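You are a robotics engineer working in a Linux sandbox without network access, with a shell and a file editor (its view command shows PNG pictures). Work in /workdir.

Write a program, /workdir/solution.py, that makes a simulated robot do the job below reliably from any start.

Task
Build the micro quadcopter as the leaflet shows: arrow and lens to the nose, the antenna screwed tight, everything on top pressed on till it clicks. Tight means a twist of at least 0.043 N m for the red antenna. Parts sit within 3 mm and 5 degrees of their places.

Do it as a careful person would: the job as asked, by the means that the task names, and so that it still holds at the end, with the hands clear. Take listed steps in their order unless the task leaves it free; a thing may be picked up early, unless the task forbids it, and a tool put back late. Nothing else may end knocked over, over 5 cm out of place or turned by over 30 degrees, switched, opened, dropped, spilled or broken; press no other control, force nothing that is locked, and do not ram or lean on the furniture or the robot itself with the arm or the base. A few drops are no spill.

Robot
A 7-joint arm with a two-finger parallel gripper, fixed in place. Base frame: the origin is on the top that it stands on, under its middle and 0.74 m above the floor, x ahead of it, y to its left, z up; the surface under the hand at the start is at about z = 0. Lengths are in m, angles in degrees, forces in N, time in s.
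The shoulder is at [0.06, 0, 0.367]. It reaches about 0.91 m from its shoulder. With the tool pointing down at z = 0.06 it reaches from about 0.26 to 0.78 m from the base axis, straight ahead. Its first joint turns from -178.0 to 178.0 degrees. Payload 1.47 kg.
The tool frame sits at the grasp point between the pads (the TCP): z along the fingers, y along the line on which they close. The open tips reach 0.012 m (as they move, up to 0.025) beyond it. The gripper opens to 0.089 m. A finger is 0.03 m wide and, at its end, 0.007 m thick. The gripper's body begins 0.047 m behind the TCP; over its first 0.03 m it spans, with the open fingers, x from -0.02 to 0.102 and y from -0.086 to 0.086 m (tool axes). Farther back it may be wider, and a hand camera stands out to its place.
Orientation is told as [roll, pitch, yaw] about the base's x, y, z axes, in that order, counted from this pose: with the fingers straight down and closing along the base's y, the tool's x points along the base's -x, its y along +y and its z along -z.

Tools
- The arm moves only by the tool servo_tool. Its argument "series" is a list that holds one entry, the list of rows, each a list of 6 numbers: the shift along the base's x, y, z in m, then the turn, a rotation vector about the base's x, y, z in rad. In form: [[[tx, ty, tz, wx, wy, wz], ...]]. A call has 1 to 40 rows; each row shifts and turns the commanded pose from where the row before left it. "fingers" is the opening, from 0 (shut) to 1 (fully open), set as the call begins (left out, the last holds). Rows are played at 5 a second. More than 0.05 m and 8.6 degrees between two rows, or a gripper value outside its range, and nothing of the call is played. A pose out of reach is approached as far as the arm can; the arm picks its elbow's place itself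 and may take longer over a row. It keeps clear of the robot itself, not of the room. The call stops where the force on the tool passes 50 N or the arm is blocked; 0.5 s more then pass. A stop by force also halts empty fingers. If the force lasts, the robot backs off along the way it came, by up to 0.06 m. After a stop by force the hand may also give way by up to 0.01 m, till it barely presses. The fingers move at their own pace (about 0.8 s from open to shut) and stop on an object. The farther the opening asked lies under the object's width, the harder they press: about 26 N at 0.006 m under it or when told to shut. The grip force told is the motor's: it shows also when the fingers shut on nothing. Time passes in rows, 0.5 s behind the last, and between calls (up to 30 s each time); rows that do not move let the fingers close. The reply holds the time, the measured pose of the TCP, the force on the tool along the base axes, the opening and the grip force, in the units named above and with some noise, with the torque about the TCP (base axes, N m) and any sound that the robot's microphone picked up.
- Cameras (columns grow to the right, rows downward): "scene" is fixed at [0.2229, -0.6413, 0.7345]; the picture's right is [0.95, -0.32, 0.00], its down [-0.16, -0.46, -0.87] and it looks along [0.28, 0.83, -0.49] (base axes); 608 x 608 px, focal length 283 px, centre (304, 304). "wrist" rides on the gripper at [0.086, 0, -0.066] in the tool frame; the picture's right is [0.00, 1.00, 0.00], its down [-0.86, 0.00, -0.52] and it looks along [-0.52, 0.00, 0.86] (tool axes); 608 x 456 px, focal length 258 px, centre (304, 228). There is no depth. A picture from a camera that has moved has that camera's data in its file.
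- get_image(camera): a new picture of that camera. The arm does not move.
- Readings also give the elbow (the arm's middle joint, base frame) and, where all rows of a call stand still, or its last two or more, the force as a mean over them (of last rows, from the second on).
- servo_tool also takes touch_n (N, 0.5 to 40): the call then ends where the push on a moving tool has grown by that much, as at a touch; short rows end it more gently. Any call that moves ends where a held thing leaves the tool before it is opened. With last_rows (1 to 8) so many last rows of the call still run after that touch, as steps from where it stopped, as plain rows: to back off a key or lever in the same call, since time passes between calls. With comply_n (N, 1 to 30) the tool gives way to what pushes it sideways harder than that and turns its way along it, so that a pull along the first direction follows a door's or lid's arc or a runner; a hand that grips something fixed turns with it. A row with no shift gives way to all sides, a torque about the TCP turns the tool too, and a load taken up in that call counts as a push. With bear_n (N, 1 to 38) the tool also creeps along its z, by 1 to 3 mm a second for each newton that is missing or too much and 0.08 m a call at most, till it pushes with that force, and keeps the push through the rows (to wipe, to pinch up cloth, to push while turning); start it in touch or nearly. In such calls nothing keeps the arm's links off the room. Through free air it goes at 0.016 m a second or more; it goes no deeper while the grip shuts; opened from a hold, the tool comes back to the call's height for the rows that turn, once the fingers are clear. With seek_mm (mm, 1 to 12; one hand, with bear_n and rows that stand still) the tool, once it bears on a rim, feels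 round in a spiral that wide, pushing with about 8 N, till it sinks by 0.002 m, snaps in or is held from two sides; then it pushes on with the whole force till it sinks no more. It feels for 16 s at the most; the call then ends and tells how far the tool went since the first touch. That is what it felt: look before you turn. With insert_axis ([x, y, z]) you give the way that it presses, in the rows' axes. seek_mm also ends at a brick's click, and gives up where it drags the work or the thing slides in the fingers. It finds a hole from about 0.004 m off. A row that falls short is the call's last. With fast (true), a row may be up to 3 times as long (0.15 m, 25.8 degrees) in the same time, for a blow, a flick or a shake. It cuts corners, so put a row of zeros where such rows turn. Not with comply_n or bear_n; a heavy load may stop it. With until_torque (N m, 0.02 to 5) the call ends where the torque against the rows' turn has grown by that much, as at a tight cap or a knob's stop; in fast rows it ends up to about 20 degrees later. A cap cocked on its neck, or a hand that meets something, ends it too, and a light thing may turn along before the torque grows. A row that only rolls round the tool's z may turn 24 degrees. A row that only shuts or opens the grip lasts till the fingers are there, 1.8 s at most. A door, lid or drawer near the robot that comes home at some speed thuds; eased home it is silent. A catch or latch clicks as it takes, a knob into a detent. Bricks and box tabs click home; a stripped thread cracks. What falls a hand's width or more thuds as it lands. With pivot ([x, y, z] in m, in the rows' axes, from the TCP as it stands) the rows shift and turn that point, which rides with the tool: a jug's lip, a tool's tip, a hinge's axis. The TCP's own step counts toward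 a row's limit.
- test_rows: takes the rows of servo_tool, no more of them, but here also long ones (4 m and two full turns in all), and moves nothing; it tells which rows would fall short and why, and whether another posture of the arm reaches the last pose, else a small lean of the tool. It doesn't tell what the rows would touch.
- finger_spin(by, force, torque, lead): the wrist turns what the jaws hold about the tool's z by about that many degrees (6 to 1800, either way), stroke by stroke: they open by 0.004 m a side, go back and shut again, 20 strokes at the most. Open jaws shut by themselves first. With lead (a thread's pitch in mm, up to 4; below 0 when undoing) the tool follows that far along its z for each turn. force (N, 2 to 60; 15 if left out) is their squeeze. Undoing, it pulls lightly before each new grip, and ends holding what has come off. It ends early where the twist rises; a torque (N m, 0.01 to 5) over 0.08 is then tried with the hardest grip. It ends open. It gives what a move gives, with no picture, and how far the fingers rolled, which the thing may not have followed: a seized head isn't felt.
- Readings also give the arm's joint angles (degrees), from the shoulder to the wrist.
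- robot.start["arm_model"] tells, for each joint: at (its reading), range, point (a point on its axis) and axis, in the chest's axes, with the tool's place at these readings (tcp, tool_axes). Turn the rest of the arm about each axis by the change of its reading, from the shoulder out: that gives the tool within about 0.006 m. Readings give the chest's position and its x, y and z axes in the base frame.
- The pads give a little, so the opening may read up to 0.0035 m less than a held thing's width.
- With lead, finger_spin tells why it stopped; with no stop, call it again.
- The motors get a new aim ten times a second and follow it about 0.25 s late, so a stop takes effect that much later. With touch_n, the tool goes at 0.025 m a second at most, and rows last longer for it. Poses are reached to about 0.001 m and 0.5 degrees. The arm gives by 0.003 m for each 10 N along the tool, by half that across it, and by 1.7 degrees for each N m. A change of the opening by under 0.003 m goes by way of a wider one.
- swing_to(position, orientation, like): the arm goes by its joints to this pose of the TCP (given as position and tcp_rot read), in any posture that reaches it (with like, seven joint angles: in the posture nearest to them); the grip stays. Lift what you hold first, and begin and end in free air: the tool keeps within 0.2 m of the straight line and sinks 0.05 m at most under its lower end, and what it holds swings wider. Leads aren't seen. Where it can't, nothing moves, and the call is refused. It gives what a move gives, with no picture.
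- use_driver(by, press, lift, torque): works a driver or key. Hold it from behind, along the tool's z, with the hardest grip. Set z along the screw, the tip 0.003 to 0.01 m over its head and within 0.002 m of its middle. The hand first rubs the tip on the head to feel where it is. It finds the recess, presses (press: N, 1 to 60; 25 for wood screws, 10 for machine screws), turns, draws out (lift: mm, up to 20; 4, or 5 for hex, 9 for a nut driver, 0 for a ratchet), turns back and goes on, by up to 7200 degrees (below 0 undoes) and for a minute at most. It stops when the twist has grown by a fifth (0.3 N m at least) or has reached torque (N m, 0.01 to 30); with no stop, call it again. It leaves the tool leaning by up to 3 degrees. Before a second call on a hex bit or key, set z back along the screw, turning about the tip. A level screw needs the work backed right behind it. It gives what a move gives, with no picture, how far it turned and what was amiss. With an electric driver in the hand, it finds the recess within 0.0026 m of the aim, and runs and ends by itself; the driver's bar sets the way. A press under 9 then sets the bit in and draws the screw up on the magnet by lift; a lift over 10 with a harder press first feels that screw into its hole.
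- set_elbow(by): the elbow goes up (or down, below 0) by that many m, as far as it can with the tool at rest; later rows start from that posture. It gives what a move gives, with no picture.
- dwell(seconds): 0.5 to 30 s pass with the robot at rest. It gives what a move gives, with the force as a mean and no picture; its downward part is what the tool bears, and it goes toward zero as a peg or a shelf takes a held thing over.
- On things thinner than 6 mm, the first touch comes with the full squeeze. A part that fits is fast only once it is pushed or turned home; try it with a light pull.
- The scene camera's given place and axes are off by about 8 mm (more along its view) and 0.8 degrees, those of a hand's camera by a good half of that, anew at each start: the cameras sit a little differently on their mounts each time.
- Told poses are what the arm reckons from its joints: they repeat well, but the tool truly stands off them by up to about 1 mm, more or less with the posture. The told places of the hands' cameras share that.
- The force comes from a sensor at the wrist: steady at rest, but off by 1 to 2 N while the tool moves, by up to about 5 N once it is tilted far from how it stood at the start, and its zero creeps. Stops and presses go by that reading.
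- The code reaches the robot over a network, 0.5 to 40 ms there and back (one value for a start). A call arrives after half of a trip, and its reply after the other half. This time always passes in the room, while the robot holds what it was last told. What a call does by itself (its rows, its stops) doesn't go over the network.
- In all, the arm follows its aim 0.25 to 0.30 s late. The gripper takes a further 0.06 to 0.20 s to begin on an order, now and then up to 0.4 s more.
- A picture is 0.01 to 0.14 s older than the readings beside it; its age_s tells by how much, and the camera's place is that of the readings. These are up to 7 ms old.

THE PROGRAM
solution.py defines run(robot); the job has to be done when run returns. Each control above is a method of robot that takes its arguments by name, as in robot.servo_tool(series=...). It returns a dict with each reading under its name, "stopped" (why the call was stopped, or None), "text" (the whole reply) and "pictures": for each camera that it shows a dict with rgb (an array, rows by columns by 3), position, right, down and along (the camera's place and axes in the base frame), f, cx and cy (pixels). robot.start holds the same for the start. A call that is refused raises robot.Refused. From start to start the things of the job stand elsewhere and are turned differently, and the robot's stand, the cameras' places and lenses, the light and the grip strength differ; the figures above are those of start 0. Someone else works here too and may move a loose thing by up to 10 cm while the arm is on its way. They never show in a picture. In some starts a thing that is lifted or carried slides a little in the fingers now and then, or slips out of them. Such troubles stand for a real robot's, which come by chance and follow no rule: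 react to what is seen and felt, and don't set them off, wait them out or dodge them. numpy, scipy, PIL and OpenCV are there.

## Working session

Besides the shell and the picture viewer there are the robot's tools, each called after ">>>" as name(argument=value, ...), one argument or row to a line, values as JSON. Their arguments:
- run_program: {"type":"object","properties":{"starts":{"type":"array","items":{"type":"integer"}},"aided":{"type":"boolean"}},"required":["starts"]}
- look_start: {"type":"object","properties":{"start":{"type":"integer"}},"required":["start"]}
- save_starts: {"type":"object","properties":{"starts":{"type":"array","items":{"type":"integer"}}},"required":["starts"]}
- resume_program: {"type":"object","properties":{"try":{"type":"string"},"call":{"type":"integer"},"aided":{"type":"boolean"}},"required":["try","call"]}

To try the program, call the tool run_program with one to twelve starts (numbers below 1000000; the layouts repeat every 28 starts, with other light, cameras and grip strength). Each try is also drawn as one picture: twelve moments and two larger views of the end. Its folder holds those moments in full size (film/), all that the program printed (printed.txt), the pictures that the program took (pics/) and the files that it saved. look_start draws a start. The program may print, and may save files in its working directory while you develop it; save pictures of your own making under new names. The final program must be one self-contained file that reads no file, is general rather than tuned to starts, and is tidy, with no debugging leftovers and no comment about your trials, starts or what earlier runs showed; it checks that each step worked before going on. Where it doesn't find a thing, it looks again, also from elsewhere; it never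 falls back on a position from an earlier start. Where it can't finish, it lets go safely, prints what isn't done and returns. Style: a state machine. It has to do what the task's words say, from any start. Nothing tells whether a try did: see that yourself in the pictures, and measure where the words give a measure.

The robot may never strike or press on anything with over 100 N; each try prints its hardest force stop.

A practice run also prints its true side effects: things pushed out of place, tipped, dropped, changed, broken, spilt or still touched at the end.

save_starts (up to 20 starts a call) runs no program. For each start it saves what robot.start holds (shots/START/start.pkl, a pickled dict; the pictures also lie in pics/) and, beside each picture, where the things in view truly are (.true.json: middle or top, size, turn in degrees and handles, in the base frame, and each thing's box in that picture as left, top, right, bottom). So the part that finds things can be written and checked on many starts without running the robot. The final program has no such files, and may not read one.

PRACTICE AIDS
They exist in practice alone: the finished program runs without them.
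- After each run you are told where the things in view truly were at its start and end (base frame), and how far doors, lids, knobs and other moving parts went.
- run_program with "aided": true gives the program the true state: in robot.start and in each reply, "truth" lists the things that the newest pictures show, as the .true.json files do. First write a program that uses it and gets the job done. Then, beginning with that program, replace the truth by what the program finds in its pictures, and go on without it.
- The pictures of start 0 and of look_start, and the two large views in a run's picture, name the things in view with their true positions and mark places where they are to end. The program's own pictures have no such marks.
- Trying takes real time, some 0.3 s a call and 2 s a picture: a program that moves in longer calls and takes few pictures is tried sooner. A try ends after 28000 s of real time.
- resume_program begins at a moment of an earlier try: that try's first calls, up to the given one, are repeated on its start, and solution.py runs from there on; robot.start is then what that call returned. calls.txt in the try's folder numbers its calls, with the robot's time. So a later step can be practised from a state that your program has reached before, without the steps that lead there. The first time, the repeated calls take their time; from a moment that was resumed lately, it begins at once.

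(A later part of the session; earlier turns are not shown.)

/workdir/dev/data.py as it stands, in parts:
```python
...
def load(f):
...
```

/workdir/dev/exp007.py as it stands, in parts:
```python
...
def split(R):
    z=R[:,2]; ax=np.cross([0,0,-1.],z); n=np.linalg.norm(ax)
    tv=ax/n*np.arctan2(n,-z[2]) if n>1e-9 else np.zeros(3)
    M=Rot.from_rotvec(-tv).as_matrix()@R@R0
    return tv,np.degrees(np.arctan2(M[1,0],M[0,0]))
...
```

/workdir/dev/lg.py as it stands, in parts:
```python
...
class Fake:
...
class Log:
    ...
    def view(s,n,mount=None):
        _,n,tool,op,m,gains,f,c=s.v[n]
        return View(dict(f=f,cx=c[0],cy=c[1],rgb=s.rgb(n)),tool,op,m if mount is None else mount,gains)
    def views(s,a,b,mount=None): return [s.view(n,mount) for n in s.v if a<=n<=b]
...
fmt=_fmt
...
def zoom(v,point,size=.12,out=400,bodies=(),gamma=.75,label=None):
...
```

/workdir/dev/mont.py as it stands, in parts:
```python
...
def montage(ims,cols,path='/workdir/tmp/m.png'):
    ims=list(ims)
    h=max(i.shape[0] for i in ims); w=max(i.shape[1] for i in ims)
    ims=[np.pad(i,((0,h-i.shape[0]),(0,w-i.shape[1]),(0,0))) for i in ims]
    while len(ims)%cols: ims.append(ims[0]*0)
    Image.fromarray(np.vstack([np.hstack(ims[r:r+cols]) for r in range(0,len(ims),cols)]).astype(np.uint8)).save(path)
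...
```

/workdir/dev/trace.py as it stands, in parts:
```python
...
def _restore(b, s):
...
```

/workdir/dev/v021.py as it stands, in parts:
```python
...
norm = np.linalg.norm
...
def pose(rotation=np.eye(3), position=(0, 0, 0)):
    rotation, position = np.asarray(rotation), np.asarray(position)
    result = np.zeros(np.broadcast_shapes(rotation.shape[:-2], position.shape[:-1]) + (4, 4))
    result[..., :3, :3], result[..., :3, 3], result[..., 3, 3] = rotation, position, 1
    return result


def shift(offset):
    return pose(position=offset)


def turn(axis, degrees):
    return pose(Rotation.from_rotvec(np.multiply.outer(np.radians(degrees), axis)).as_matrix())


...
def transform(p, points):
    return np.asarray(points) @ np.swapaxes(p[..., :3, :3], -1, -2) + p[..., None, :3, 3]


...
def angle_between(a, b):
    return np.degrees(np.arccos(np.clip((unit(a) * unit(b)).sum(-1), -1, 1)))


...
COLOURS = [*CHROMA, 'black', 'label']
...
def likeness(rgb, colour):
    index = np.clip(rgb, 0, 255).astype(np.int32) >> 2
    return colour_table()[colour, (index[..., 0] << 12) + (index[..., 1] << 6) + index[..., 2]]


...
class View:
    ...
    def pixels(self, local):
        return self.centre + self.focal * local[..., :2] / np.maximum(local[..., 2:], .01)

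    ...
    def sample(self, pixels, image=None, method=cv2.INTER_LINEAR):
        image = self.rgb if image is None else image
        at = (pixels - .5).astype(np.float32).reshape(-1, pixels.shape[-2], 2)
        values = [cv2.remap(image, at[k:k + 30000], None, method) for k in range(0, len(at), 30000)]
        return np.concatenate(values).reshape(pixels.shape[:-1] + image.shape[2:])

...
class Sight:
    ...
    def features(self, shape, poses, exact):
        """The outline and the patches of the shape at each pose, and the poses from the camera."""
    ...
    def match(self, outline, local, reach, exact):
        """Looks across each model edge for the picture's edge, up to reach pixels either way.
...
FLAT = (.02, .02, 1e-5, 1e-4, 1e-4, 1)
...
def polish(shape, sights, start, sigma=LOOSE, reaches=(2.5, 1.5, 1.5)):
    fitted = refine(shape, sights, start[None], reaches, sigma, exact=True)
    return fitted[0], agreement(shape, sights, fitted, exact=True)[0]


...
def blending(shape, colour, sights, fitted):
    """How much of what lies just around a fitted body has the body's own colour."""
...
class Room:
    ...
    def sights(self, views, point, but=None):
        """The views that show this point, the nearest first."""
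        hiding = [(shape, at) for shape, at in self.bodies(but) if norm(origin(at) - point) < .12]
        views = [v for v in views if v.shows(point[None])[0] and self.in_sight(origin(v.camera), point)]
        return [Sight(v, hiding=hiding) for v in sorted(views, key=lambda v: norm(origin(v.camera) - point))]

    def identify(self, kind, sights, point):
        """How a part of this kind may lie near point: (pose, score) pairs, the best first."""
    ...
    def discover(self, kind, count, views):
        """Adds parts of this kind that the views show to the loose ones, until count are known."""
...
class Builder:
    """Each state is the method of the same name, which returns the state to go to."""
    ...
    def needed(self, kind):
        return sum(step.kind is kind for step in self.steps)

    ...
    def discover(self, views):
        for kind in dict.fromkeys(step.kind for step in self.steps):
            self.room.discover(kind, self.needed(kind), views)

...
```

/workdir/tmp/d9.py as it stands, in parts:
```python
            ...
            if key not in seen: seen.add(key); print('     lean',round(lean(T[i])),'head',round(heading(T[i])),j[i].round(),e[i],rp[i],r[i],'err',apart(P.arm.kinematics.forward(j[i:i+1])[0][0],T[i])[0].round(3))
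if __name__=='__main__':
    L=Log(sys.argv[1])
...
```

View /workdir/tmp/m1.png

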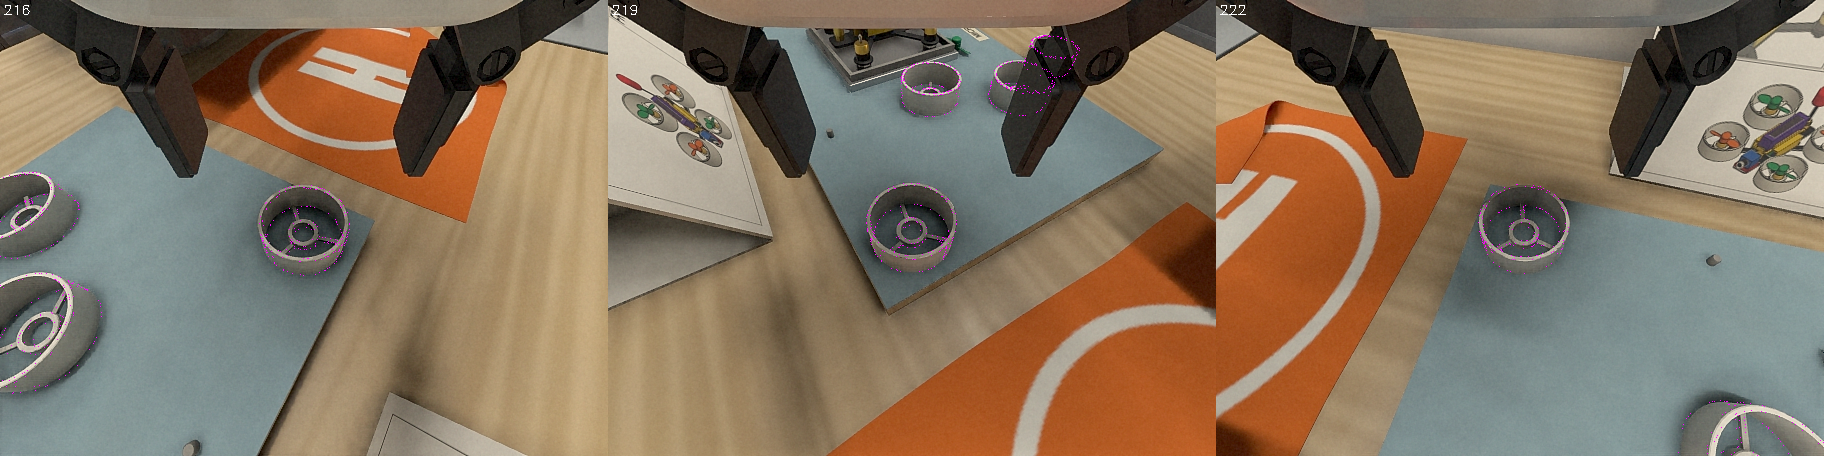

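View /workdir/tmp/m.png

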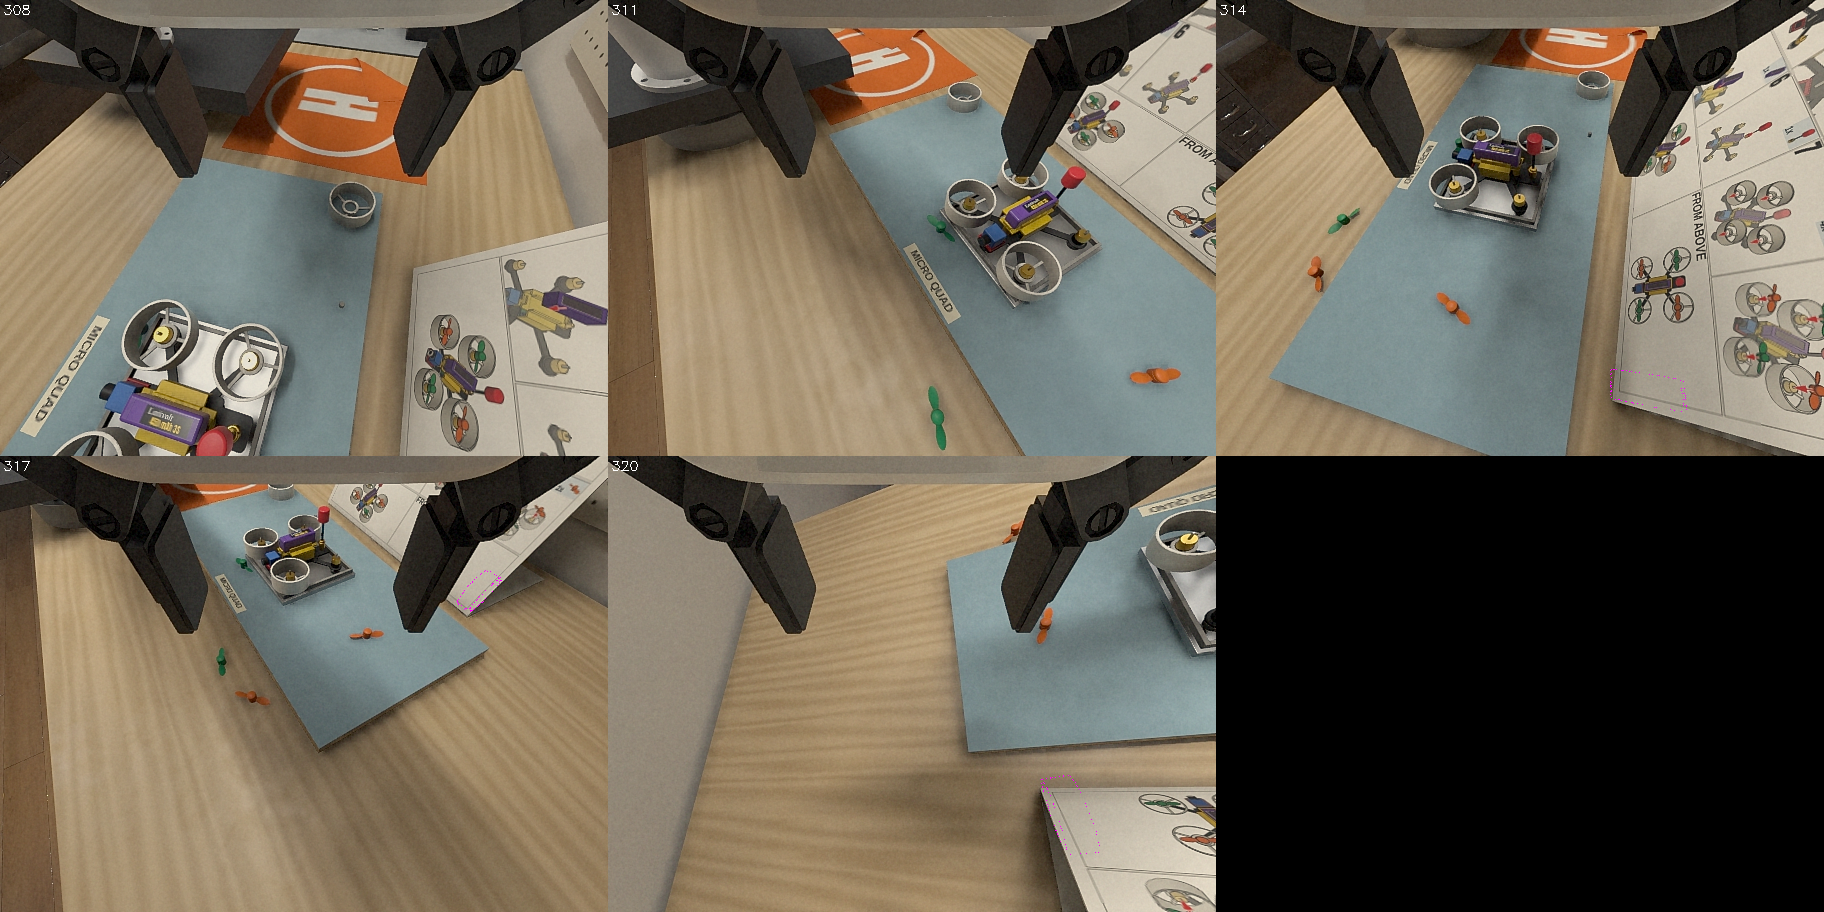

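```bash
cd /workdir && grep -n -B2 -A32 '^COLOURS\|^def likeness' src/a_geometry.py | head -70; cat > tmp/e2.py <<'E'
import sys; sys.path.insert(0,'/workdir/dev')
from lg import *
ims=[]
for f in sorted(glob.glob('/workdir/runs/02[01]_start*')):
    L=Log(f.split('/')[-1])
    for k,e in enumerate(L.states[:-1]):
        if e[1]!='inspect': continue
        nxt=L.states[k+1]
        b=Builder(Fake(L.start)); _restore(b,e[3])
        if b.item is None or (nxt[1]=='grip' and len(sys.argv)<2) or b.item.kind.name!='duct': continue
        V=L.views(e[2]+1,nxt[2])
        if len(V)<2: continue
        r,it=b.room,b.item; K=it.kind
        S=r.sights(V,it.centre,it)
        fits=r.identify(K,S,it.centre)
        p,s=polish(K.shape,S,it.pose,reaches=(4,2.5,1.5))
        print(f[-11:],e[2],nxt[1],fmt(it.pose),'%.2f'%it.score,'| id %.2f'%fits[0][1],fmt(fits[0][0]),'bl %.2f'%blending(K.shape,K.colour,S,fits[0][0]),'| pol %.2f bl %.2f'%(s,blending(K.shape,K.colour,S,p)))
        ims+=[zoom(v,it.centre,.14,220,[(K.shape,fits[0][0])],label=f'{f[-9:]} {e[2]}') for v in V[:2]]
montage(ims[:64],8)
E
python tmp/e2.py
```

```text
116-          'blue': (-.36, -.29), 'green': (-.44, .34), 'circuit': (-.13, .19), 'white': (.05, .04),
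117-          'board': (-.14, 0), 'wood': (.29, .19)}
118:COLOURS = [*CHROMA, 'black', 'label']
119-NOTHING = -1
120-
121-
122-@lru_cache
123-def colour_table():
124-    """For each colour and each coarse RGB value, how far that value is of this colour (0 to 1)."""
125-    rgb = grid(*[np.arange(2, 256, 4, dtype=np.float32)] * 3)
126-    red, green, blue = rgb.T
127-    level = rgb.max(1)
128-    chroma = np.c_[red - (green + blue) / 2, .866 * (green - blue)] / (level[:, None] + 10)
129-    table = []
130-    for name, own in CHROMA.items():
131-        share = np.ones(len(rgb))
132-        for rival, other in CHROMA.items():
133-            if rival != name and (name, rival) not in (('green', 'circuit'), ('blue', 'board')):
134-                way = np.subtract(own, other)
135-                share = np.minimum(share, (chroma - other) @ way / (way @ way))
136-        if name == 'blue':
137-            share = np.minimum(share, -chroma[:, 1] / .26)
138-        table.append(ramp(share, .1, .7) * (ramp(level, 35, 65) if name == 'white' else 1))
139-    return np.array(table + [ramp(level, 85, 50), ramp(chroma[:, 1], -.13, -.04)], np.float32)
140-
141-
142:def likeness(rgb, colour):
143-    index = np.clip(rgb, 0, 255).astype(np.int32) >> 2
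144-    return colour_table()[colour, (index[..., 0] << 12) + (index[..., 1] << 6) + index[..., 2]]
145-
146-
147-# ------------------------------------------------------------------------------------------ solids
148-
149-def prism(outline, z0, z1):
150-    return np.array([(x, y, z) for z in (z0, z1) for x, y in outline], float)
151-
152-
153-def box(x0, x1, y0, y1, z0, z1):
154-    return prism([(x0, y0), (x1, y0), (x1, y1), (x0, y1)], z0, z1)
155-
156-
157-def circle(radius, sides):
158-    around = np.arange(sides) * 2 * np.pi / sides
159-    return np.c_[np.cos(around), np.sin(around)] * radius * 2 / (1 + np.cos(np.pi / sides))
160-
161-
162-def lathe(profile, at=(0, 0), sides=16):
163-    return np.array([(x, y, z) for radius, z in profile for x, y in circle(radius, sides) + at])
164-
165-
166-def cylinder(radius, z0, z1, at=(0, 0), sides=16):
167-    return lathe([(radius, z0), (radius, z1)], at, sides)
168-
169-
170-def tube(inner, outer, z0, z1, sides):
171-    a, b = circle(inner, sides), circle(outer, sides)
172-    return [prism([a[k - 1], a[k], b[k - 1], b[k]], z0, z1) for k in range(sides)]
173-
174-Traceback (most recent call last):
  File "/workdir/tmp/e2.py", line 9, in <module>
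    b=Builder(Fake(L.start)); _restore(b,e[3])
                              ^^^^^^^^
NameError: name '_restore' is not defined
```

```bash
cd /workdir && sed -i 's/^from lg import \*/from lg import *\nfrom lg import _restore/' tmp/e2.py && python tmp/e2.py; sed -n 108,118p src/a_geometry.py
```

```text
/020_start7 297 choose (-27.9,285.7,-6.8) tilt 135.8 yaw 119.0 0.49 | id 0.08 (-23.3,283.6,-13.8) tilt 60.9 yaw 10.5 bl 0.67 | pol 0.36 bl 0.81
021_start12 295 choose (185.5,304.6,18.0) tilt 0.0 yaw 120.0 0.59 | id -0.06 (156.6,302.6,22.4) tilt 102.6 yaw 105.3 bl 0.05 | pol 0.05 bl 0.03
021_start14 213 choose (222.6,380.0,18.0) tilt 0.0 yaw 16.5 0.64 | id 0.06 (236.9,368.1,17.6) tilt 75.7 yaw -121.0 bl 0.27 | pol 0.53 bl 0.03
021_start17 476 choose (184.7,304.1,18.9) tilt 0.1 yaw 0.2 0.67 | id 0.11 (180.0,306.4,28.7) tilt 122.9 yaw 13.8 bl 0.19 | pol 0.58 bl 0.05
021_start17 485 choose (-29.4,289.1,33.3) tilt 149.9 yaw 88.5 0.47 | id 0.14 (-67.0,296.9,12.4) tilt 26.3 yaw 82.2 bl 0.63 | pol 0.11 bl 0.07
021_start25 315 choose (336.0,117.9,2.0) tilt 133.0 yaw 174.5 0.51 | id 0.16 (321.5,121.0,-0.2) tilt 99.7 yaw 13.1 bl 0.57 | pol 0.40 bl 0.63
021_start25 372 choose (164.3,-397.4,29.7) tilt 72.1 yaw 64.3 0.43 | id 0.14 (142.1,-397.1,32.7) tilt 109.7 yaw -142.1 bl 0.19 | pol 0.31 bl 0.18
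/021_start9 262 choose (-39.4,348.3,36.3) tilt 125.0 yaw -97.4 0.44 | id 0.20 (-58.8,336.5,34.2) tilt 103.6 yaw 45.3 bl 0.63 | pol 0.18 bl 0.17
/021_start9 284 choose (468.2,147.0,51.5) tilt 108.7 yaw -12.7 0.47 | id 0.15 (447.1,169.5,35.6) tilt 39.0 yaw -150.7 bl 0.24 | pol 0.24 bl 0.11
/021_start9 293 choose (500.5,408.6,48.5) tilt 152.2 yaw 155.1 0.81 | id 0.19 (504.4,445.4,64.7) tilt 114.9 yaw -43.7 bl 0.70 | pol 0.10 bl 0.20
/021_start9 299 choose (484.0,287.4,62.4) tilt 149.2 yaw -178.6 0.45 | id -0.02 (465.6,276.9,31.0) tilt 112.8 yaw -145.6 bl 0.51 | pol 0.32 bl 0.38
/021_start9 305 choose (429.5,122.2,3.7) tilt 125.3 yaw 32.4 0.40 | id 0.08 (432.9,138.0,21.8) tilt 105.9 yaw -53.8 bl 0.20 | pol 0.16 bl 0.17
    """Signed distance from points to an axis-parallel box."""
    beyond = np.maximum(np.asarray(low) - points, points - np.asarray(high))
    return norm(np.maximum(beyond, 0), axis=-1) + np.minimum(beyond.max(-1), 0)


# ----------------------------------------------------------------------------------------- colours

CHROMA = {'yellow': (.54, .54), 'orange': (.69, .24), 'red': (.69, 0), 'purple': (0, -.35),
          'blue': (-.36, -.29), 'green': (-.44, .34), 'circuit': (-.13, .19), 'white': (.05, .04),
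          'board': (-.14, 0), 'wood': (.29, .19)}
COLOURS = [*CHROMA, 'black', 'label']
```

View /workdir/tmp/m.png

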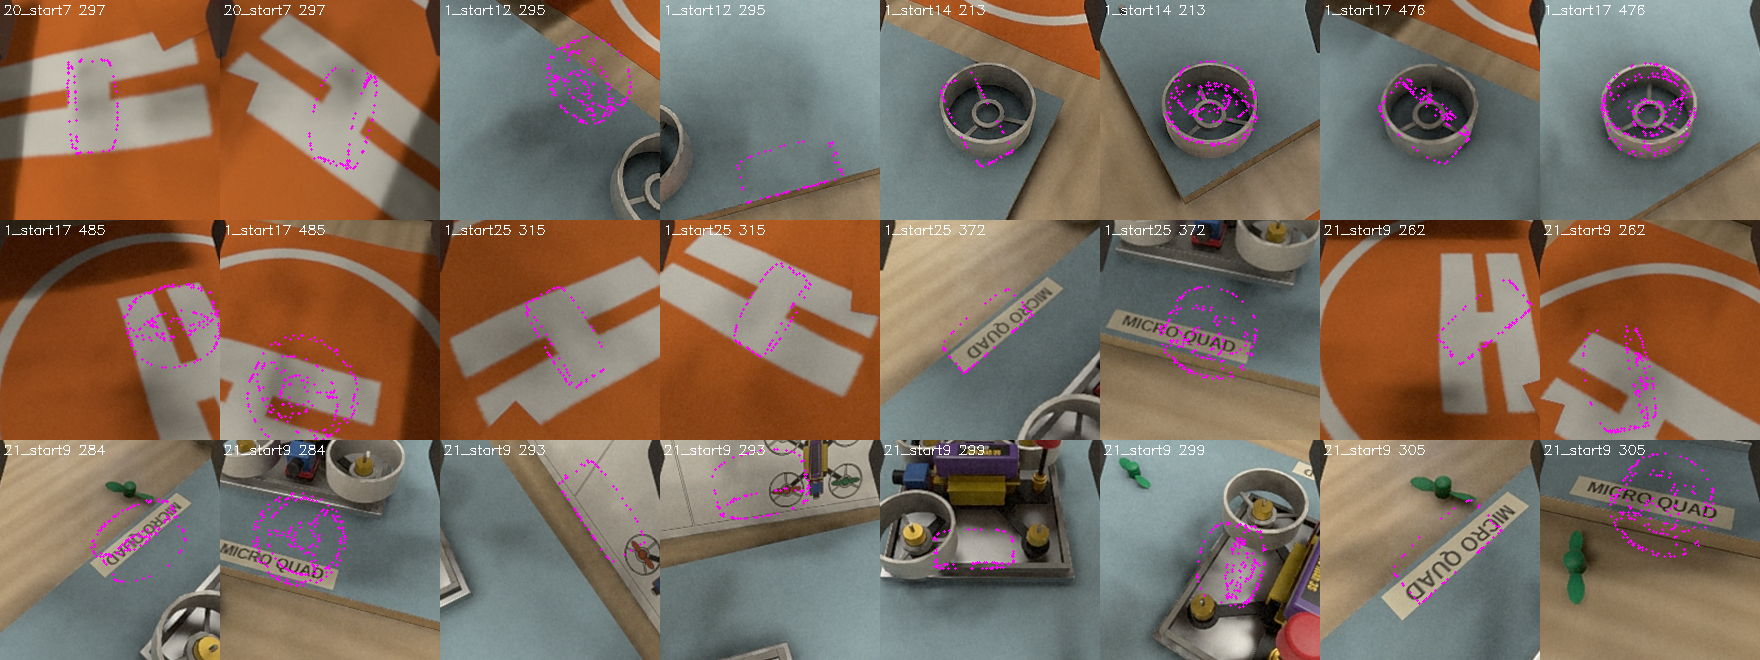

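```bash
cd /workdir && ls runs; python - <<'E'
import json
d=json.load(open('/workdir/shots/14/pics/000_scene.true.json')); print(type(d)); 
for x in (d if isinstance(d,list) else d['things']): print(x)
E
sed -n 1,106p src/a_geometry.py; sed -n 175,310p src/a_geometry.py
```

```text
003_start5
004_start0
005_start0
006_start0
007_start0
008_start17
008_start2
008_start21
008_start25
009_start1
009_start10
009_start17
009_start19
009_start2
009_start25
009_start27
009_start4
010_start0
011_start0
012_start0
013_start0
014_start0
015_start1
015_start10
015_start13
015_start16
015_start21
015_start27
015_start6
015_start8
016_start6
017_start6
018_start6
019_start6
020_start17
020_start2
020_start3
020_start7
021_start11
021_start12
021_start14
021_start17
021_start2
021_start25
021_start4
021_start9
<class 'dict'>
{'name': 'green flight controller', 'centre': [0.574, 0.311, 0.025], 'size': [0.033, 0.033, 0.013], 'yaw': 136.0, 'tilt': 0, 'foot_top_z': [0.018, 0.032], 'box': [383, 339, 411, 365]}
{'name': 'blue camera', 'centre': [0.637, 0.362, 0.028], 'size': [0.019, 0.028, 0.019], 'yaw': -70.0, 'tilt': 0, 'foot_top_z': [0.018, 0.037], 'box': [440, 365, 462, 388]}
{'name': 'yellow cover', 'centre': [0.781, 0.219, 0.017], 'size': [0.039, 0.063, 0.026], 'yaw': 3.0, 'tilt': 29, 'foot_top_z': [-0.004, 0.038], 'box': [378, 489, 428, 532]}
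{'name': 'slim purple battery', 'centre': [0.637, 0.225, 0.028], 'size': [0.017, 0.058, 0.019], 'yaw': -88.0, 'tilt': 0, 'foot_top_z': [0.018, 0.037], 'box': [346, 386, 375, 429]}
{'name': 'red antenna', 'centre': [0.543, 0.405, 0.048], 'size': [0.018, 0.018, 0.059], 'yaw': -43.0, 'tilt': 0, 'foot_top_z': [0.018, 0.077], 'box': [441, 290, 458, 320]}
{'name': 'white duct', 'centre': [0.363, 0.093, 0.011], 'size': [0.058, 0.057, 0.022], 'yaw': 169.0, 'tilt': 0, 'foot_top_z': [0.0, 0.022], 'box': [193, 270, 232, 308]}
{'name': 'white duct', 'centre': [0.31, 0.202, 0.029], 'size': [0.058, 0.057, 0.022], 'yaw': -83.0, 'tilt': 0, 'foot_top_z': [0.018, 0.04], 'box': [248, 220, 285, 256]}
{'name': 'white duct', 'centre': [0.223, 0.38, 0.029], 'size': [0.058, 0.057, 0.022], 'yaw': -103.0, 'tilt': 0, 'foot_top_z': [0.018, 0.04], 'box': [330, 156, 364, 189]}
{'name': 'white duct', 'centre': [0.353, 0.282, 0.029], 'size': [0.058, 0.057, 0.022], 'yaw': -3.0, 'tilt': 0, 'foot_top_z': [0.018, 0.04], 'box': [304, 225, 340, 261]}
{'name': 'orange propeller', 'centre': [0.661, 0.285, 0.025], 'size': [0.049, 0.012, 0.013], 'yaw': 65.0, 'tilt': 0, 'foot_top_z': [0.018, 0.031], 'box': [389, 404, 425, 415]}
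{'name': 'orange propeller', 'centre': [0.661, 0.104, 0.007], 'size': [0.049, 0.012, 0.013], 'yaw': -139.0, 'tilt': 0, 'foot_top_z': [0.0, 0.013], 'box': [268, 451, 300, 470]}
{'name': 'green propeller', 'centre': [0.586, 0.091, 0.007], 'size': [0.049, 0.012, 0.013], 'yaw': 160.0, 'tilt': 0, 'foot_top_z': [0.0, 0.013], 'box': [252, 399, 261, 431]}
{'name': 'green propeller', 'centre': [0.425, 0.199, 0.025], 'size': [0.049, 0.012, 0.013], 'yaw': 9.0, 'tilt': 0, 'foot_top_z': [0.018, 0.031], 'box': [281, 284, 298, 308]}
{'name': 'carbon frame', 'centre': [0.475, 0.28, 0.042], 'size': [0.121, 0.116, 0.032], 'yaw': 0.0, 'tilt': 0, 'foot_top_z': [0.026, 0.058], 'box': [306, 258, 398, 342]}
{'name': 'blue jig board', 'centre': [0.475, 0.28, 0.017], 'size': [0.58, 0.28, 0.034], 'yaw': 0.0, 'tilt': 0, 'foot_top_z': [0.0, 0.034], 'box': [209, 157, 531, 524]}
"""Builds the micro quadcopter.

The wrist camera finds the frame and the parts by fitting solid models to its pictures. A planner
picks grips that clear the surroundings, and sets a part down to grip it anew where no single grip
takes it to its seat. A state machine takes the parts in the leaflet's order and checks every step.

Poses are 4x4 matrices. Lengths are in m and angles in degrees; only the models are drawn in mm.
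"""
from contextlib import suppress
from dataclasses import dataclass, field, replace
from enum import Enum, auto
from functools import cached_property, lru_cache, partial
from itertools import chain, islice, product

import cv2
import numpy as np
from scipy.spatial import ConvexHull, KDTree
from scipy.spatial.transform import Rotation

cv2.setNumThreads(1)


# ---------------------------------------------------------------------------------------- geometry

MM = 0.001
X, Y, Z = np.eye(3)
norm = np.linalg.norm


def unit(v):
    v = np.asarray(v, float)
    return v / np.maximum(norm(v, axis=-1, keepdims=True), 1e-12)


def pose(rotation=np.eye(3), position=(0, 0, 0)):
    rotation, position = np.asarray(rotation), np.asarray(position)
    result = np.zeros(np.broadcast_shapes(rotation.shape[:-2], position.shape[:-1]) + (4, 4))
    result[..., :3, :3], result[..., :3, 3], result[..., 3, 3] = rotation, position, 1
    return result


def shift(offset):
    return pose(position=offset)


def turn(axis, degrees):
    return pose(Rotation.from_rotvec(np.multiply.outer(np.radians(degrees), axis)).as_matrix())


def inverse(p):
    return np.linalg.inv(p)


def transform(p, points):
    return np.asarray(points) @ np.swapaxes(p[..., :3, :3], -1, -2) + p[..., None, :3, 3]


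def origin(p):
    return p[..., :3, 3]


def difference(a, b):
    """The shift and the rotation vector (rad) that take pose a to pose b."""
    spin = Rotation.from_matrix(b[..., :3, :3] @ np.swapaxes(a[..., :3, :3], -1, -2))
    return np.concatenate([origin(b) - origin(a), spin.as_rotvec()], axis=-1)


def advance(p, step):
    """Undoes difference()."""
    spin = Rotation.from_rotvec(step[..., 3:]).as_matrix()
    return pose(spin @ p[..., :3, :3], origin(p) + step[..., :3])


def apart(a, b):
    step = difference(a, b)
    return norm(step[..., :3], axis=-1), np.degrees(norm(step[..., 3:], axis=-1))


def angle_between(a, b):
    return np.degrees(np.arccos(np.clip((unit(a) * unit(b)).sum(-1), -1, 1)))


def align(a, b):
    """The smallest rotation that takes direction a to direction b."""
    axis = np.cross(a, b)
    if norm(axis) < 1e-9:
        axis = np.cross(a, [0.6, 0.8, 0] if abs(a[2]) > 0.5 else Z)
    return turn(unit(axis), angle_between(a, b))


def directions(count):
    """Unit vectors spread evenly over the sphere."""
    k = np.arange(count)
    height = 1 - (2 * k + 1) / count
    ring, around = np.sqrt(1 - height ** 2), k * np.pi * (3 - np.sqrt(5))
    return np.c_[ring * np.cos(around), ring * np.sin(around), height]


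def grid(*axes):
    return np.stack(np.meshgrid(*axes, indexing='ij'), -1).reshape(-1, len(axes))


def ramp(value, low, high):
    return np.clip((value - low) / (high - low), 0, 1)


def plate(half_x, half_y, corner, z0, z1):
    centres = grid([corner - half_x, half_x - corner], [corner - half_y, half_y - corner])
    return prism([c + p for c in centres for p in circle(corner, 12)], z0, z1)


def bevelled(half_x, half_y, height, bevel):
    return np.vstack([box(i - half_x, half_x - i, j - half_y, half_y - j, k, height - k)
                      for i, j, k in bevel * (1 - np.eye(3))])


def mirrored(solid, axis=X):
    return [solid, solid * (1 - 2 * axis)]


def painted(colour, *solids):
    return [(colour, solid) for solid in solids]


class Shape:
    """A body made of coloured convex solids, each given by its corners in mm."""
    SIGHTS = directions(150)
    SKETCH = 64

    def __init__(self, solids):
        self.colours = np.array([COLOURS.index(colour) for colour, _ in solids] + [NOTHING])
        self.hulls = [ConvexHull(corners * MM) for _, corners in solids]
        self.corners = np.vstack([hull.points[hull.vertices] for hull in self.hulls])
        self.middle = (self.corners.min(0) + self.corners.max(0)) / 2
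        self.radius = norm(self.corners - self.middle, axis=1).max()
        faces = [hull.equations[np.unique(hull.equations.round(6), axis=0, return_index=True)[1]]
                 for hull in self.hulls]
        self.planes = np.vstack(faces).astype(np.float32)
        self.first_plane = np.cumsum([0] + [len(f) for f in faces[:-1]])
        self.sketches = {}

    def distance(self, points):
        """A lower bound of each point's distance from the body, below zero inside it."""
        heights = self.planes[:, :3] @ points.T.astype(np.float32) + self.planes[:, 3:]
        return np.maximum.reduceat(heights, self.first_plane).min(0)

    def cast(self, eye, rays):
        """The solid that each ray meets first (-1 for none), and after how many ray lengths."""
        slope = rays.astype(np.float32) @ self.planes[:, :3].T
        height = (self.planes[:, :3] @ eye + self.planes[:, 3]).astype(np.float32)
        reach = -height / np.where(slope == 0, 1e-12, slope)
        enter = np.maximum.reduceat(np.where(slope < 0, reach, -1), self.first_plane, axis=1)
        leave = np.minimum.reduceat(np.where(slope < 0, np.inf, reach), self.first_plane, axis=1)
        enter = np.where((enter < leave) & (enter > 0), enter, np.inf)
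        depth = enter.min(1)
        return np.where(np.isfinite(depth), enter.argmin(1), -1), depth

    @cached_property
    def edges(self):
        """Points along all edges, shuffled: place, direction, both face normals and the solid."""
        rows, chance = [], np.random.default_rng(0)
        for index, hull in enumerate(self.hulls):
            face, corner = np.nonzero(hull.neighbors > np.arange(len(hull.simplices))[:, None])
            a, b = (hull.points[hull.simplices[face, (corner + k) % 3]] for k in (1, 2))
            left, right = hull.equations[face, :3], hull.equations[hull.neighbors[face, corner], :3]
            count = (norm(b - a, axis=1) / MM + chance.random(len(a))).astype(int)
            count[((left * right).sum(1) > .9999) | (self.colours[index] == COLOURS.index('label'))] = 0
            k = np.repeat(np.arange(len(a)), count)
            along = (np.arange(len(k)) - (np.cumsum(count) - count)[k] + .5) / count[k]
            rows.append(np.c_[a[k] + along[:, None] * (b - a)[k], unit(b - a)[k], left[k], right[k],
                              np.full(len(k), index)])
        rows = chance.permutation(np.vstack(rows))
        return (*np.split(rows[:, :12], 4, axis=1), rows[:, 12].astype(int))

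    @cached_property
    def surface(self):
        """Points on the outer faces, shuffled: place, normal and the solid."""
        rows, chance = [], np.random.default_rng(0)
        for index, hull in enumerate(self.hulls):
            a, b, c = np.swapaxes(hull.points[hull.simplices], 0, 1)
            area = norm(np.cross(b - a, c - a), axis=1)
            k = chance.choice(len(a), int(hull.area / (1.5 * MM) ** 2) + 1, p=area / area.sum())
            u, v = np.sort(chance.random((2, len(k), 1)), axis=0)
            rows.append(np.c_[a[k] * u + b[k] * (v - u) + c[k] * (1 - v), hull.equations[k, :3],
                              np.full(len(k), index)])
        rows = chance.permutation(np.vstack(rows))
        rows = rows[self.distance(rows[:, :3] + rows[:, 3:6] * .05 * MM) > 0]
        return rows[:, :3], rows[:, 3:6], rows[:, 6].astype(int)

    @cached_property
    def cloud(self):
        """Points that cover the body about 2.5 mm apart, to test it against other bodies."""
        points = np.vstack([self.corners, self.edges[0], self.surface[0]])
        return points[np.unique((points / (2.5 * MM)).round(), axis=0, return_index=True)[1]]

    def patch(self, colour):
        place, _, solid = self.surface
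        return place[self.colours[solid] == COLOURS.index(colour)]

    def balanced(self, solids, count):
        """Picks among points on the given solids so that small patches of colour are not lost."""
        colours = self.colours[solids]
        rank = np.zeros(len(colours))
        for colour in np.unique(colours):
            total = (colours == colour).sum()
            rank[colours == colour] = np.arange(total) / np.sqrt(total)
        return np.argsort(rank)[:count]

    def outline(self, eye, count):
        """Edges seen from eye. A row: place, normal across the sight, colours inside and outside."""
        place, direction, left, right, solid = self.edges
        rays = place - eye
        facing = ((left * rays).sum(1) < 0).astype(int) + ((right * rays).sum(1) < 0)
        crease = (facing == 2) & ((left * right).sum(1) < .3)
        k = np.nonzero(((facing == 1) | crease) & (abs((direction * unit(rays)).sum(1)) < .95))[0]
        k = k[self.balanced(solid[k], 3 * count)]
        normal = unit(np.cross(direction[k], rays[k]))
        normal *= np.where((normal * (left[k] + right[k])).sum(1) < 0, -1, 1)[:, None]
        probes = rays[k] + np.multiply.outer([-.15 * MM, -.7 * MM, .7 * MM], normal)
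        hit, depth = (a.reshape(3, -1) for a in self.cast(eye, probes.reshape(-1, 3)))
        inside, outside = self.colours[solid[k]], self.colours[hit[2]]
        stepped = (depth[2] - 1) * norm(rays[k], axis=1) > 3 * MM
        shown = np.where(crease[k], hit[2] == solid[k], (inside != outside) | stepped)
        shown &= (hit[0] == solid[k]) & (self.colours[hit[1]] == inside)
        return np.c_[place[k], normal, inside, outside][shown][:count]

    def patches(self, eye, count):
        """Surface seen from eye. A row: place and colour."""
        place, normal, solid = self.surface
        k = np.nonzero((normal * unit(eye - place)).sum(1) > np.modf(place.sum(1) * 1e5)[0] ** 2)[0]
        k = k[self.balanced(solid[k], 2 * count)]
        k = k[self.cast(eye, place[k] - eye)[0] == solid[k]][:count]
        return np.c_[place[k], self.colours[solid[k]]]

    def sketch(self, eyes):
        """Outlines and patches for many eyes at once, from the nearest of a fixed set of sights."""
        nearest = ((eyes - self.middle) @ self.SIGHTS.T).argmax(1)
        for k in set(nearest) - set(self.sketches):
            eye = self.middle + .18 * self.SIGHTS[k]
            self.sketches[k] = [np.resize(rows, (self.SKETCH, rows.shape[1])).astype(np.float32)
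                                for rows in (self.outline(eye, self.SKETCH), self.patches(eye, self.SKETCH))]
        return [np.array(rows) for rows in zip(*[self.sketches[k] for k in nearest])]
```

```bash
cd /workdir && cat > tmp/e3.py <<'E'
import sys,json; sys.path.insert(0,'/workdir/dev')
from lg import *
from lg import _restore
def truth(n):
    out={}
    for c in ('scene','wrist'):
        d=json.load(open(f'/workdir/shots/{n}/pics/000_{c}.true.json'))
        for x in d['things']: out[(x['name'],tuple(x['centre']))]=x
    return list(out.values())
ims=[]; only=sys.argv[1].split(',') if len(sys.argv)>1 and sys.argv[1]!='all' else None
half=int(sys.argv[2]) if len(sys.argv)>2 else None
for q,f in enumerate(sorted(glob.glob('/workdir/runs/015_start*')+glob.glob('/workdir/runs/02?_start*'))):
    if half is not None and q%2!=half: continue
    name=f.split('/')[-1]; L=Log(name); T=truth(int(name.split('start')[1]))
    es=[e for e in L.states if e[3]['room']]
    if not es: continue
    e=es[0]; b=Builder(Fake(L.start)); _restore(b,e[3]); r=b.room; r.loose=[]
    V=L.views(0,e[2],b.arm.mount)[1:]; V=V[-9:-2]
    t=time.time(); out=[]
    for k in dict.fromkeys(s.kind for s in b.steps):
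        if only and k.name.split()[-1] not in only: continue
        r.discover(k,b.needed(k),V)
        got=[i for i in r.loose if i.kind is k]
        for it in got:
            err=min([norm(it.centre-x['centre']) for x in T if k.name in x['name']] or [9])
            out.append('%s %.2f%s'%(k.name[:3],it.score,'!!(%d t%d)'%(err*1000,angle_between(it.pose[:3,2],Z)) if err>.012 else ''))
            if err>.012: ims+=[zoom(S.view,it.centre,.14,200,[(k.shape,it.pose)],label=name[-9:]+' %.2f'%it.score) for S in r.sights(V,it.centre,it)[:2]]
        for x in T:
            if k.name in x['name'] and min([norm(it.centre-x['centre']) for it in got] or [9])>.012:
                out.append('MISS %s %s t%d'%(k.name[:3],x['centre'],x['tilt'])); ims+=[zoom(S.view,x['centre'],.14,200,label='MISS '+name[-9:]) for S in r.sights(V,np.array(x['centre']))[:2]]
    print(name,len(V),', '.join(out),'%.1fs'%(time.time()-t),flush=True)
if ims and half is None: montage(ims[:54],9)
E
python tmp/e3.py duct
```

```text
015_start1 7 duc 0.64, duc 0.64, duc 0.61, duc 0.58 11.8s
015_start10 7 duc 0.75, duc 0.72, duc 0.66, duc 0.66 4.5s
015_start13 7 duc 0.58, duc 0.56, duc 0.52, duc 0.46!!(327 t136), MISS duc [0.312, 0.039, 0.011] t0 10.3s
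015_start16 7 duc 0.65, duc 0.63, duc 0.55, duc 0.53 3.5s
015_start21 7 duc 0.78, duc 0.72, duc 0.63, duc 0.43!!(177 t132), MISS duc [0.299, 0.102, 0.011] t0 9.0s
015_start27 7 duc 0.74, duc 0.63, duc 0.45!!(152 t121), duc 0.44, MISS duc [0.23, 0.085, 0.011] t0 9.9s
015_start6 7 duc 0.72, duc 0.72, duc 0.64, duc 0.47!!(304 t134), MISS duc [0.345, 0.086, 0.011] t0 11.0s
015_start8 7 duc 0.65, duc 0.64, duc 0.61, duc 0.49 11.2s
020_start17 7 duc 0.68, duc 0.60, duc 0.42, duc 0.40 11.0s
020_start2 7 duc 0.66!!(130 t0), duc 0.65, duc 0.63, duc 0.32 10.8s
020_start3 7 duc 0.77, duc 0.76, duc 0.75, duc 0.70 7.4s
020_start7 7 duc 0.63, duc 0.58, duc 0.54, duc 0.49!!(345 t135), MISS duc [0.308, 0.05, 0.011] t0 10.1s
021_start11 7 duc 0.65, duc 0.62, duc 0.62, duc 0.43 9.4s
021_start12 7 duc 0.69, duc 0.67, duc 0.63, duc 0.47!!(222 t128), MISS duc [0.252, 0.091, 0.011] t0 10.6s
021_start14 7 duc 0.64, duc 0.64, duc 0.59, duc 0.46 11.2s
021_start17 7 duc 0.69, duc 0.61, duc 0.40, duc 0.40 12.7s
021_start2 7 duc 0.68!!(130 t0), duc 0.65, duc 0.59, duc 0.32 12.3s
021_start25 7 duc 0.63, duc 0.56, duc 0.51!!(279 t133), duc 0.38, MISS duc [0.115, -0.353, 0.02] t20 11.6s
021_start4 7 duc 0.63, duc 0.61, duc 0.50, duc 0.47 11.2s
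021_start9 7 duc 0.69, duc 0.60, duc 0.59, duc 0.48!!(204 t131), MISS duc [0.257, 0.106, 0.011] t0 12.8s
```

View /workdir/tmp/m.png

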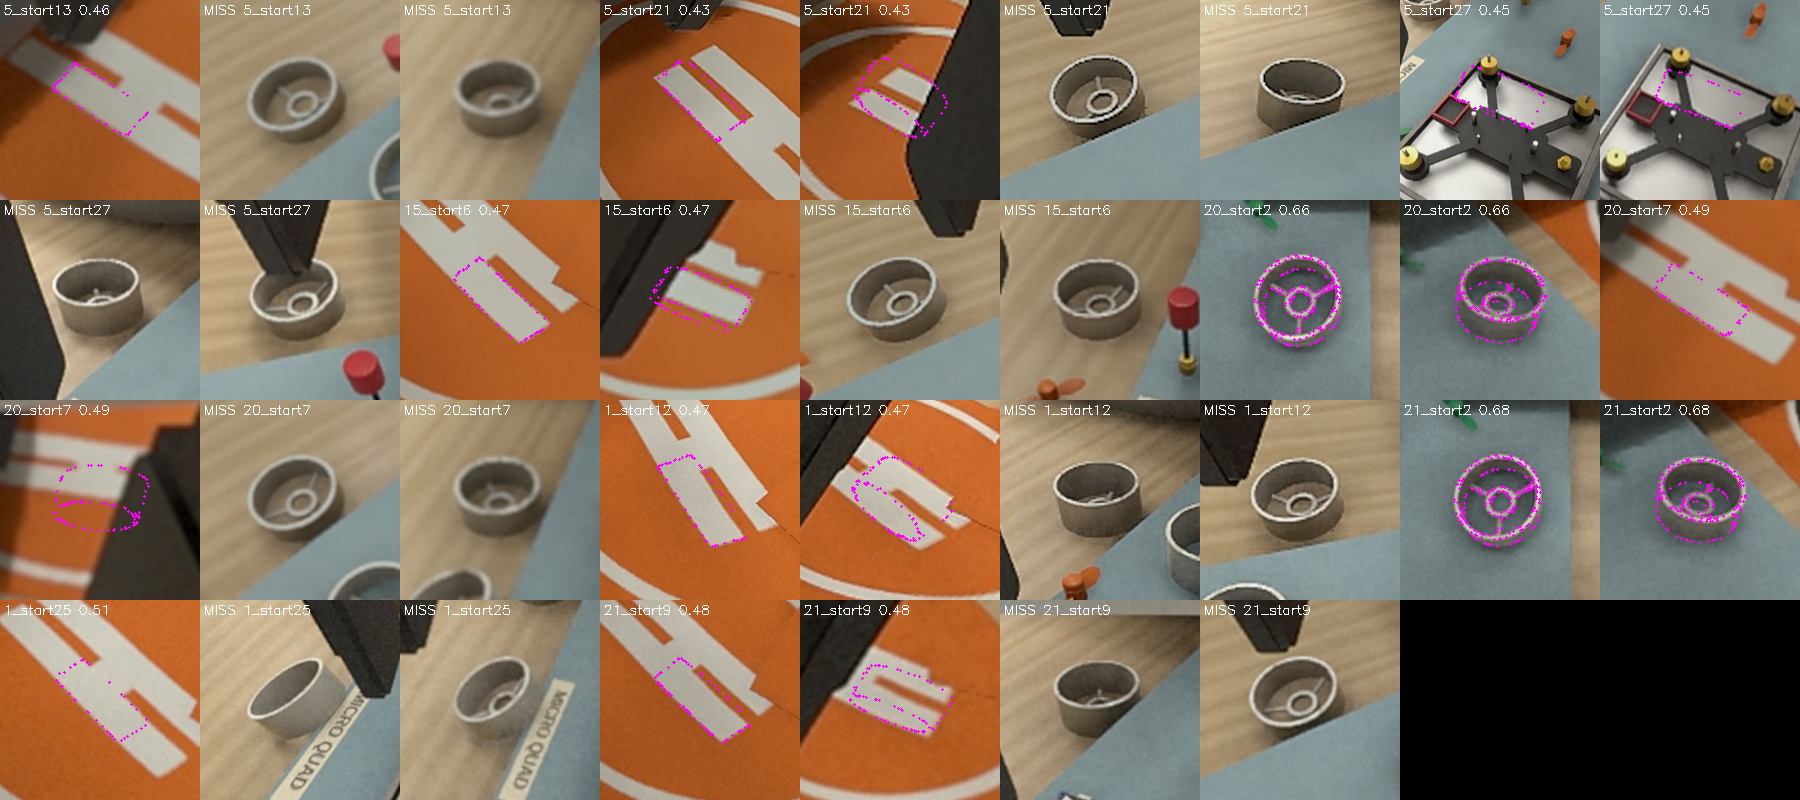

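```bash
cd /workdir && cat > tmp/e4.py <<'E'
import sys,json; sys.path.insert(0,'/workdir/dev')
from lg import *
from lg import _restore
def truth(n):
    out={}
    for c in ('scene','wrist'):
        d=json.load(open(f'/workdir/shots/{n}/pics/000_{c}.true.json'))
        for x in d['things']: out[(x['name'],tuple(x['centre']))]=x
    return list(out.values())
def terms(shape,S,p):
    out=[]
    for sight in S:
        outline, patches, local = sight.features(shape, p[None], True)
        _, _, found, strength, seen = sight.match(outline, local, 2, True)
        edges = (strength * np.exp(-.5 * (found / .8) ** 2) * seen).sum(1)/(seen.sum(1)+1)
        points = transform(local, patches[..., :3]); shown = sight.seen(points, True)
        rgb=sight.view.sample(sight.view.pixels(points))[shown]
        col=likeness(rgb,COLOURS.index('white')).mean()
        r,g,b=rgb.T; ch=np.c_[r-(g+b)/2,.866*(g-b)]/(rgb.max(1)[:,None]+10)
        out.append('e%.2f c%.2f s%.1f ch%s l%d'%(edges[0],col,seen.mean(),np.median(ch,0).round(2),np.median(rgb.max(1))))
    return ' | '.join(out)
if __name__=='__main__':
  for q,f in enumerate(sorted(glob.glob('/workdir/runs/015_start*')+glob.glob('/workdir/runs/02?_start*'))):
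    name=f.split('/')[-1]; L=Log(name); T=truth(int(name.split('start')[1]))
    es=[e for e in L.states if e[3]['room']]
    if not es: continue
    e=es[0]; b=Builder(Fake(L.start)); _restore(b,e[3]); r=b.room; old=r.loose; r.loose=[]
    V=L.views(0,e[2],b.arm.mount)[1:]; V=V[-9:-2]
    K=b.steps[5].kind
    for x in T:
        if 'duct' in x['name'] and x['centre'][2]<.015:
            c=np.array(x['centre']); S=r.sights(V,c)[:3]
            p,s=polish(K.shape,S[:2],shift([*c[:2],0])@turn(Z,x['yaw']),FLAT,(4,2.5,1.5))
            print(name,'REAL %.2f bl %.2f'%(s,blending(K.shape,'white',S[:2],p)),terms(K.shape,S,p))
    for it in old:
        if it.kind is K and it.pose[2,2]<.5:
            S=r.sights(V,it.centre)[:3]; print(name,'     FALSE %.2f bl %.2f'%(it.score,blending(K.shape,'white',S[:2],it.pose)),terms(K.shape,S,it.pose))
E
python tmp/e4.py
```

```text
015_start1      FALSE 0.46 bl 0.23 e0.55 c0.81 s1.0 ch[0.09 0.08] l165 | e0.24 c0.84 s0.9 ch[0.08 0.08] l168 | e0.33 c0.56 s0.5 ch[0.18 0.09] l169
015_start13 REAL 0.46 bl 0.29 e0.55 c0.51 s1.0 ch[0.19 0.15] l75 | e0.35 c0.45 s1.0 ch[0.19 0.14] l67 | e0.40 c0.59 s1.0 ch[0.15 0.12] l81
015_start21 REAL 0.45 bl 0.18 e0.67 c0.36 s1.0 ch[0.21 0.16] l60 | e0.31 c0.22 s0.6 ch[0.2  0.15] l81 | e0.41 c0.26 s1.0 ch[0.22 0.16] l51
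015_start27 REAL 0.43 bl 0.29 e0.36 c0.26 s0.7 ch[0.24 0.16] l69 | e0.58 c0.46 s0.8 ch[0.2  0.14] l83 | e0.43 c0.38 s1.0 ch[0.18 0.14] l67
015_start27 REAL 0.52 bl 0.20 e0.48 c0.38 s0.5 ch[0.12 0.1 ] l126 | e0.60 c0.52 s1.0 ch[0.16 0.12] l81 | e0.49 c0.41 s1.0 ch[0.17 0.13] l69
015_start27      FALSE 0.43 bl 0.34 e0.53 c0.80 s1.0 ch[0.04 0.04] l142 | e0.28 c0.88 s1.0 ch[0.05 0.05] l134 | e0.18 c0.75 s1.0 ch[0.04 0.04] l146
015_start6 REAL 0.50 bl 0.09 e0.64 c0.39 s1.0 ch[0.22 0.15] l65 | e0.54 c0.32 s1.0 ch[0.22 0.16] l60 | e0.58 c0.41 s1.0 ch[0.21 0.15] l63
020_start17 REAL 0.50 bl 0.29 e0.54 c0.34 s0.7 ch[0.2  0.15] l60 | e0.60 c0.44 s1.0 ch[0.2  0.15] l61 | e0.45 c0.45 s1.0 ch[0.2  0.14] l72
020_start17 REAL 0.51 bl 0.17 e0.37 c0.35 s0.6 ch[0.17 0.12] l62 | e0.66 c0.50 s1.0 ch[0.15 0.11] l90 | e0.49 c0.34 s1.0 ch[0.2  0.15] l51
020_start2 REAL 0.44 bl 0.37 e0.45 c0.32 s0.8 ch[0.2  0.13] l55 | e0.50 c0.45 s1.0 ch[0.2  0.13] l58 | e0.44 c0.43 s0.6 ch[0.18 0.13] l80
020_start7 REAL 0.47 bl 0.30 e0.57 c0.55 s1.0 ch[0.16 0.13] l74 | e0.37 c0.39 s1.0 ch[0.18 0.14] l59 | e0.33 c0.50 s0.5 ch[0.12 0.1 ] l77
020_start7      FALSE 0.49 bl 0.18 e0.59 c0.92 s1.0 ch[0.07 0.08] l153 | e0.02 c0.07 s0.4 ch[0.68 0.23] l154
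021_start11 REAL 0.50 bl 0.12 e0.50 c0.33 s0.8 ch[0.23 0.16] l71 | e0.65 c0.40 s1.0 ch[0.21 0.15] l75 | e0.55 c0.44 s1.0 ch[0.21 0.15] l76
021_start12 REAL 0.42 bl 0.21 e0.33 c0.10 s0.3 ch[0.26 0.17] l59 | e0.57 c0.37 s0.9 ch[0.2  0.15] l61 | e0.50 c0.25 s1.0 ch[0.2  0.15] l48
021_start14 REAL 0.49 bl 0.10 e0.68 c0.35 s1.0 ch[0.21 0.15] l63 | e0.53 c0.29 s1.0 ch[0.2  0.14] l51 | e0.56 c0.36 s1.0 ch[0.2  0.14] l54
021_start17 REAL 0.51 bl 0.30 e0.53 c0.31 s0.5 ch[0.23 0.15] l62 | e0.61 c0.43 s1.0 ch[0.2  0.15] l63 | e0.45 c0.45 s1.0 ch[0.2  0.14] l73
021_start17 REAL 0.50 bl 0.17 e0.37 c0.38 s0.7 ch[0.17 0.12] l60 | e0.66 c0.49 s1.0 ch[0.16 0.12] l94 | e0.48 c0.36 s1.0 ch[0.2  0.15] l53
021_start2 REAL 0.45 bl 0.40 e0.44 c0.34 s0.8 ch[0.19 0.13] l54 | e0.52 c0.45 s1.0 ch[0.19 0.13] l61 | e0.45 c0.44 s0.5 ch[0.18 0.13] l79
021_start25 REAL 0.42 bl 0.19 e0.52 c0.41 s1.0 ch[0.21 0.15] l63 | e0.40 c0.31 s1.0 ch[0.21 0.16] l59 | e0.50 c0.47 s1.0 ch[0.18 0.13] l75
021_start25      FALSE 0.51 bl 0.28 e0.65 c0.92 s1.0 ch[0.07 0.08] l185
021_start4 REAL 0.50 bl 0.11 e0.57 c0.25 s0.8 ch[0.23 0.17] l68 | e0.64 c0.42 s1.0 ch[0.22 0.16] l69 | e0.54 c0.30 s1.0 ch[0.23 0.17] l58
021_start9 REAL 0.43 bl 0.15 e0.39 c0.22 s0.8 ch[0.19 0.15] l58 | e0.58 c0.43 s0.9 ch[0.18 0.13] l74 | e0.48 c0.28 s1.0 ch[0.22 0.16] l56
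021_start9      FALSE 0.44 bl 0.31 e0.42 c0.73 s1.0 ch[0.08 0.08] l155 | e0.34 c0.80 s0.6 ch[0.09 0.08] l172
```

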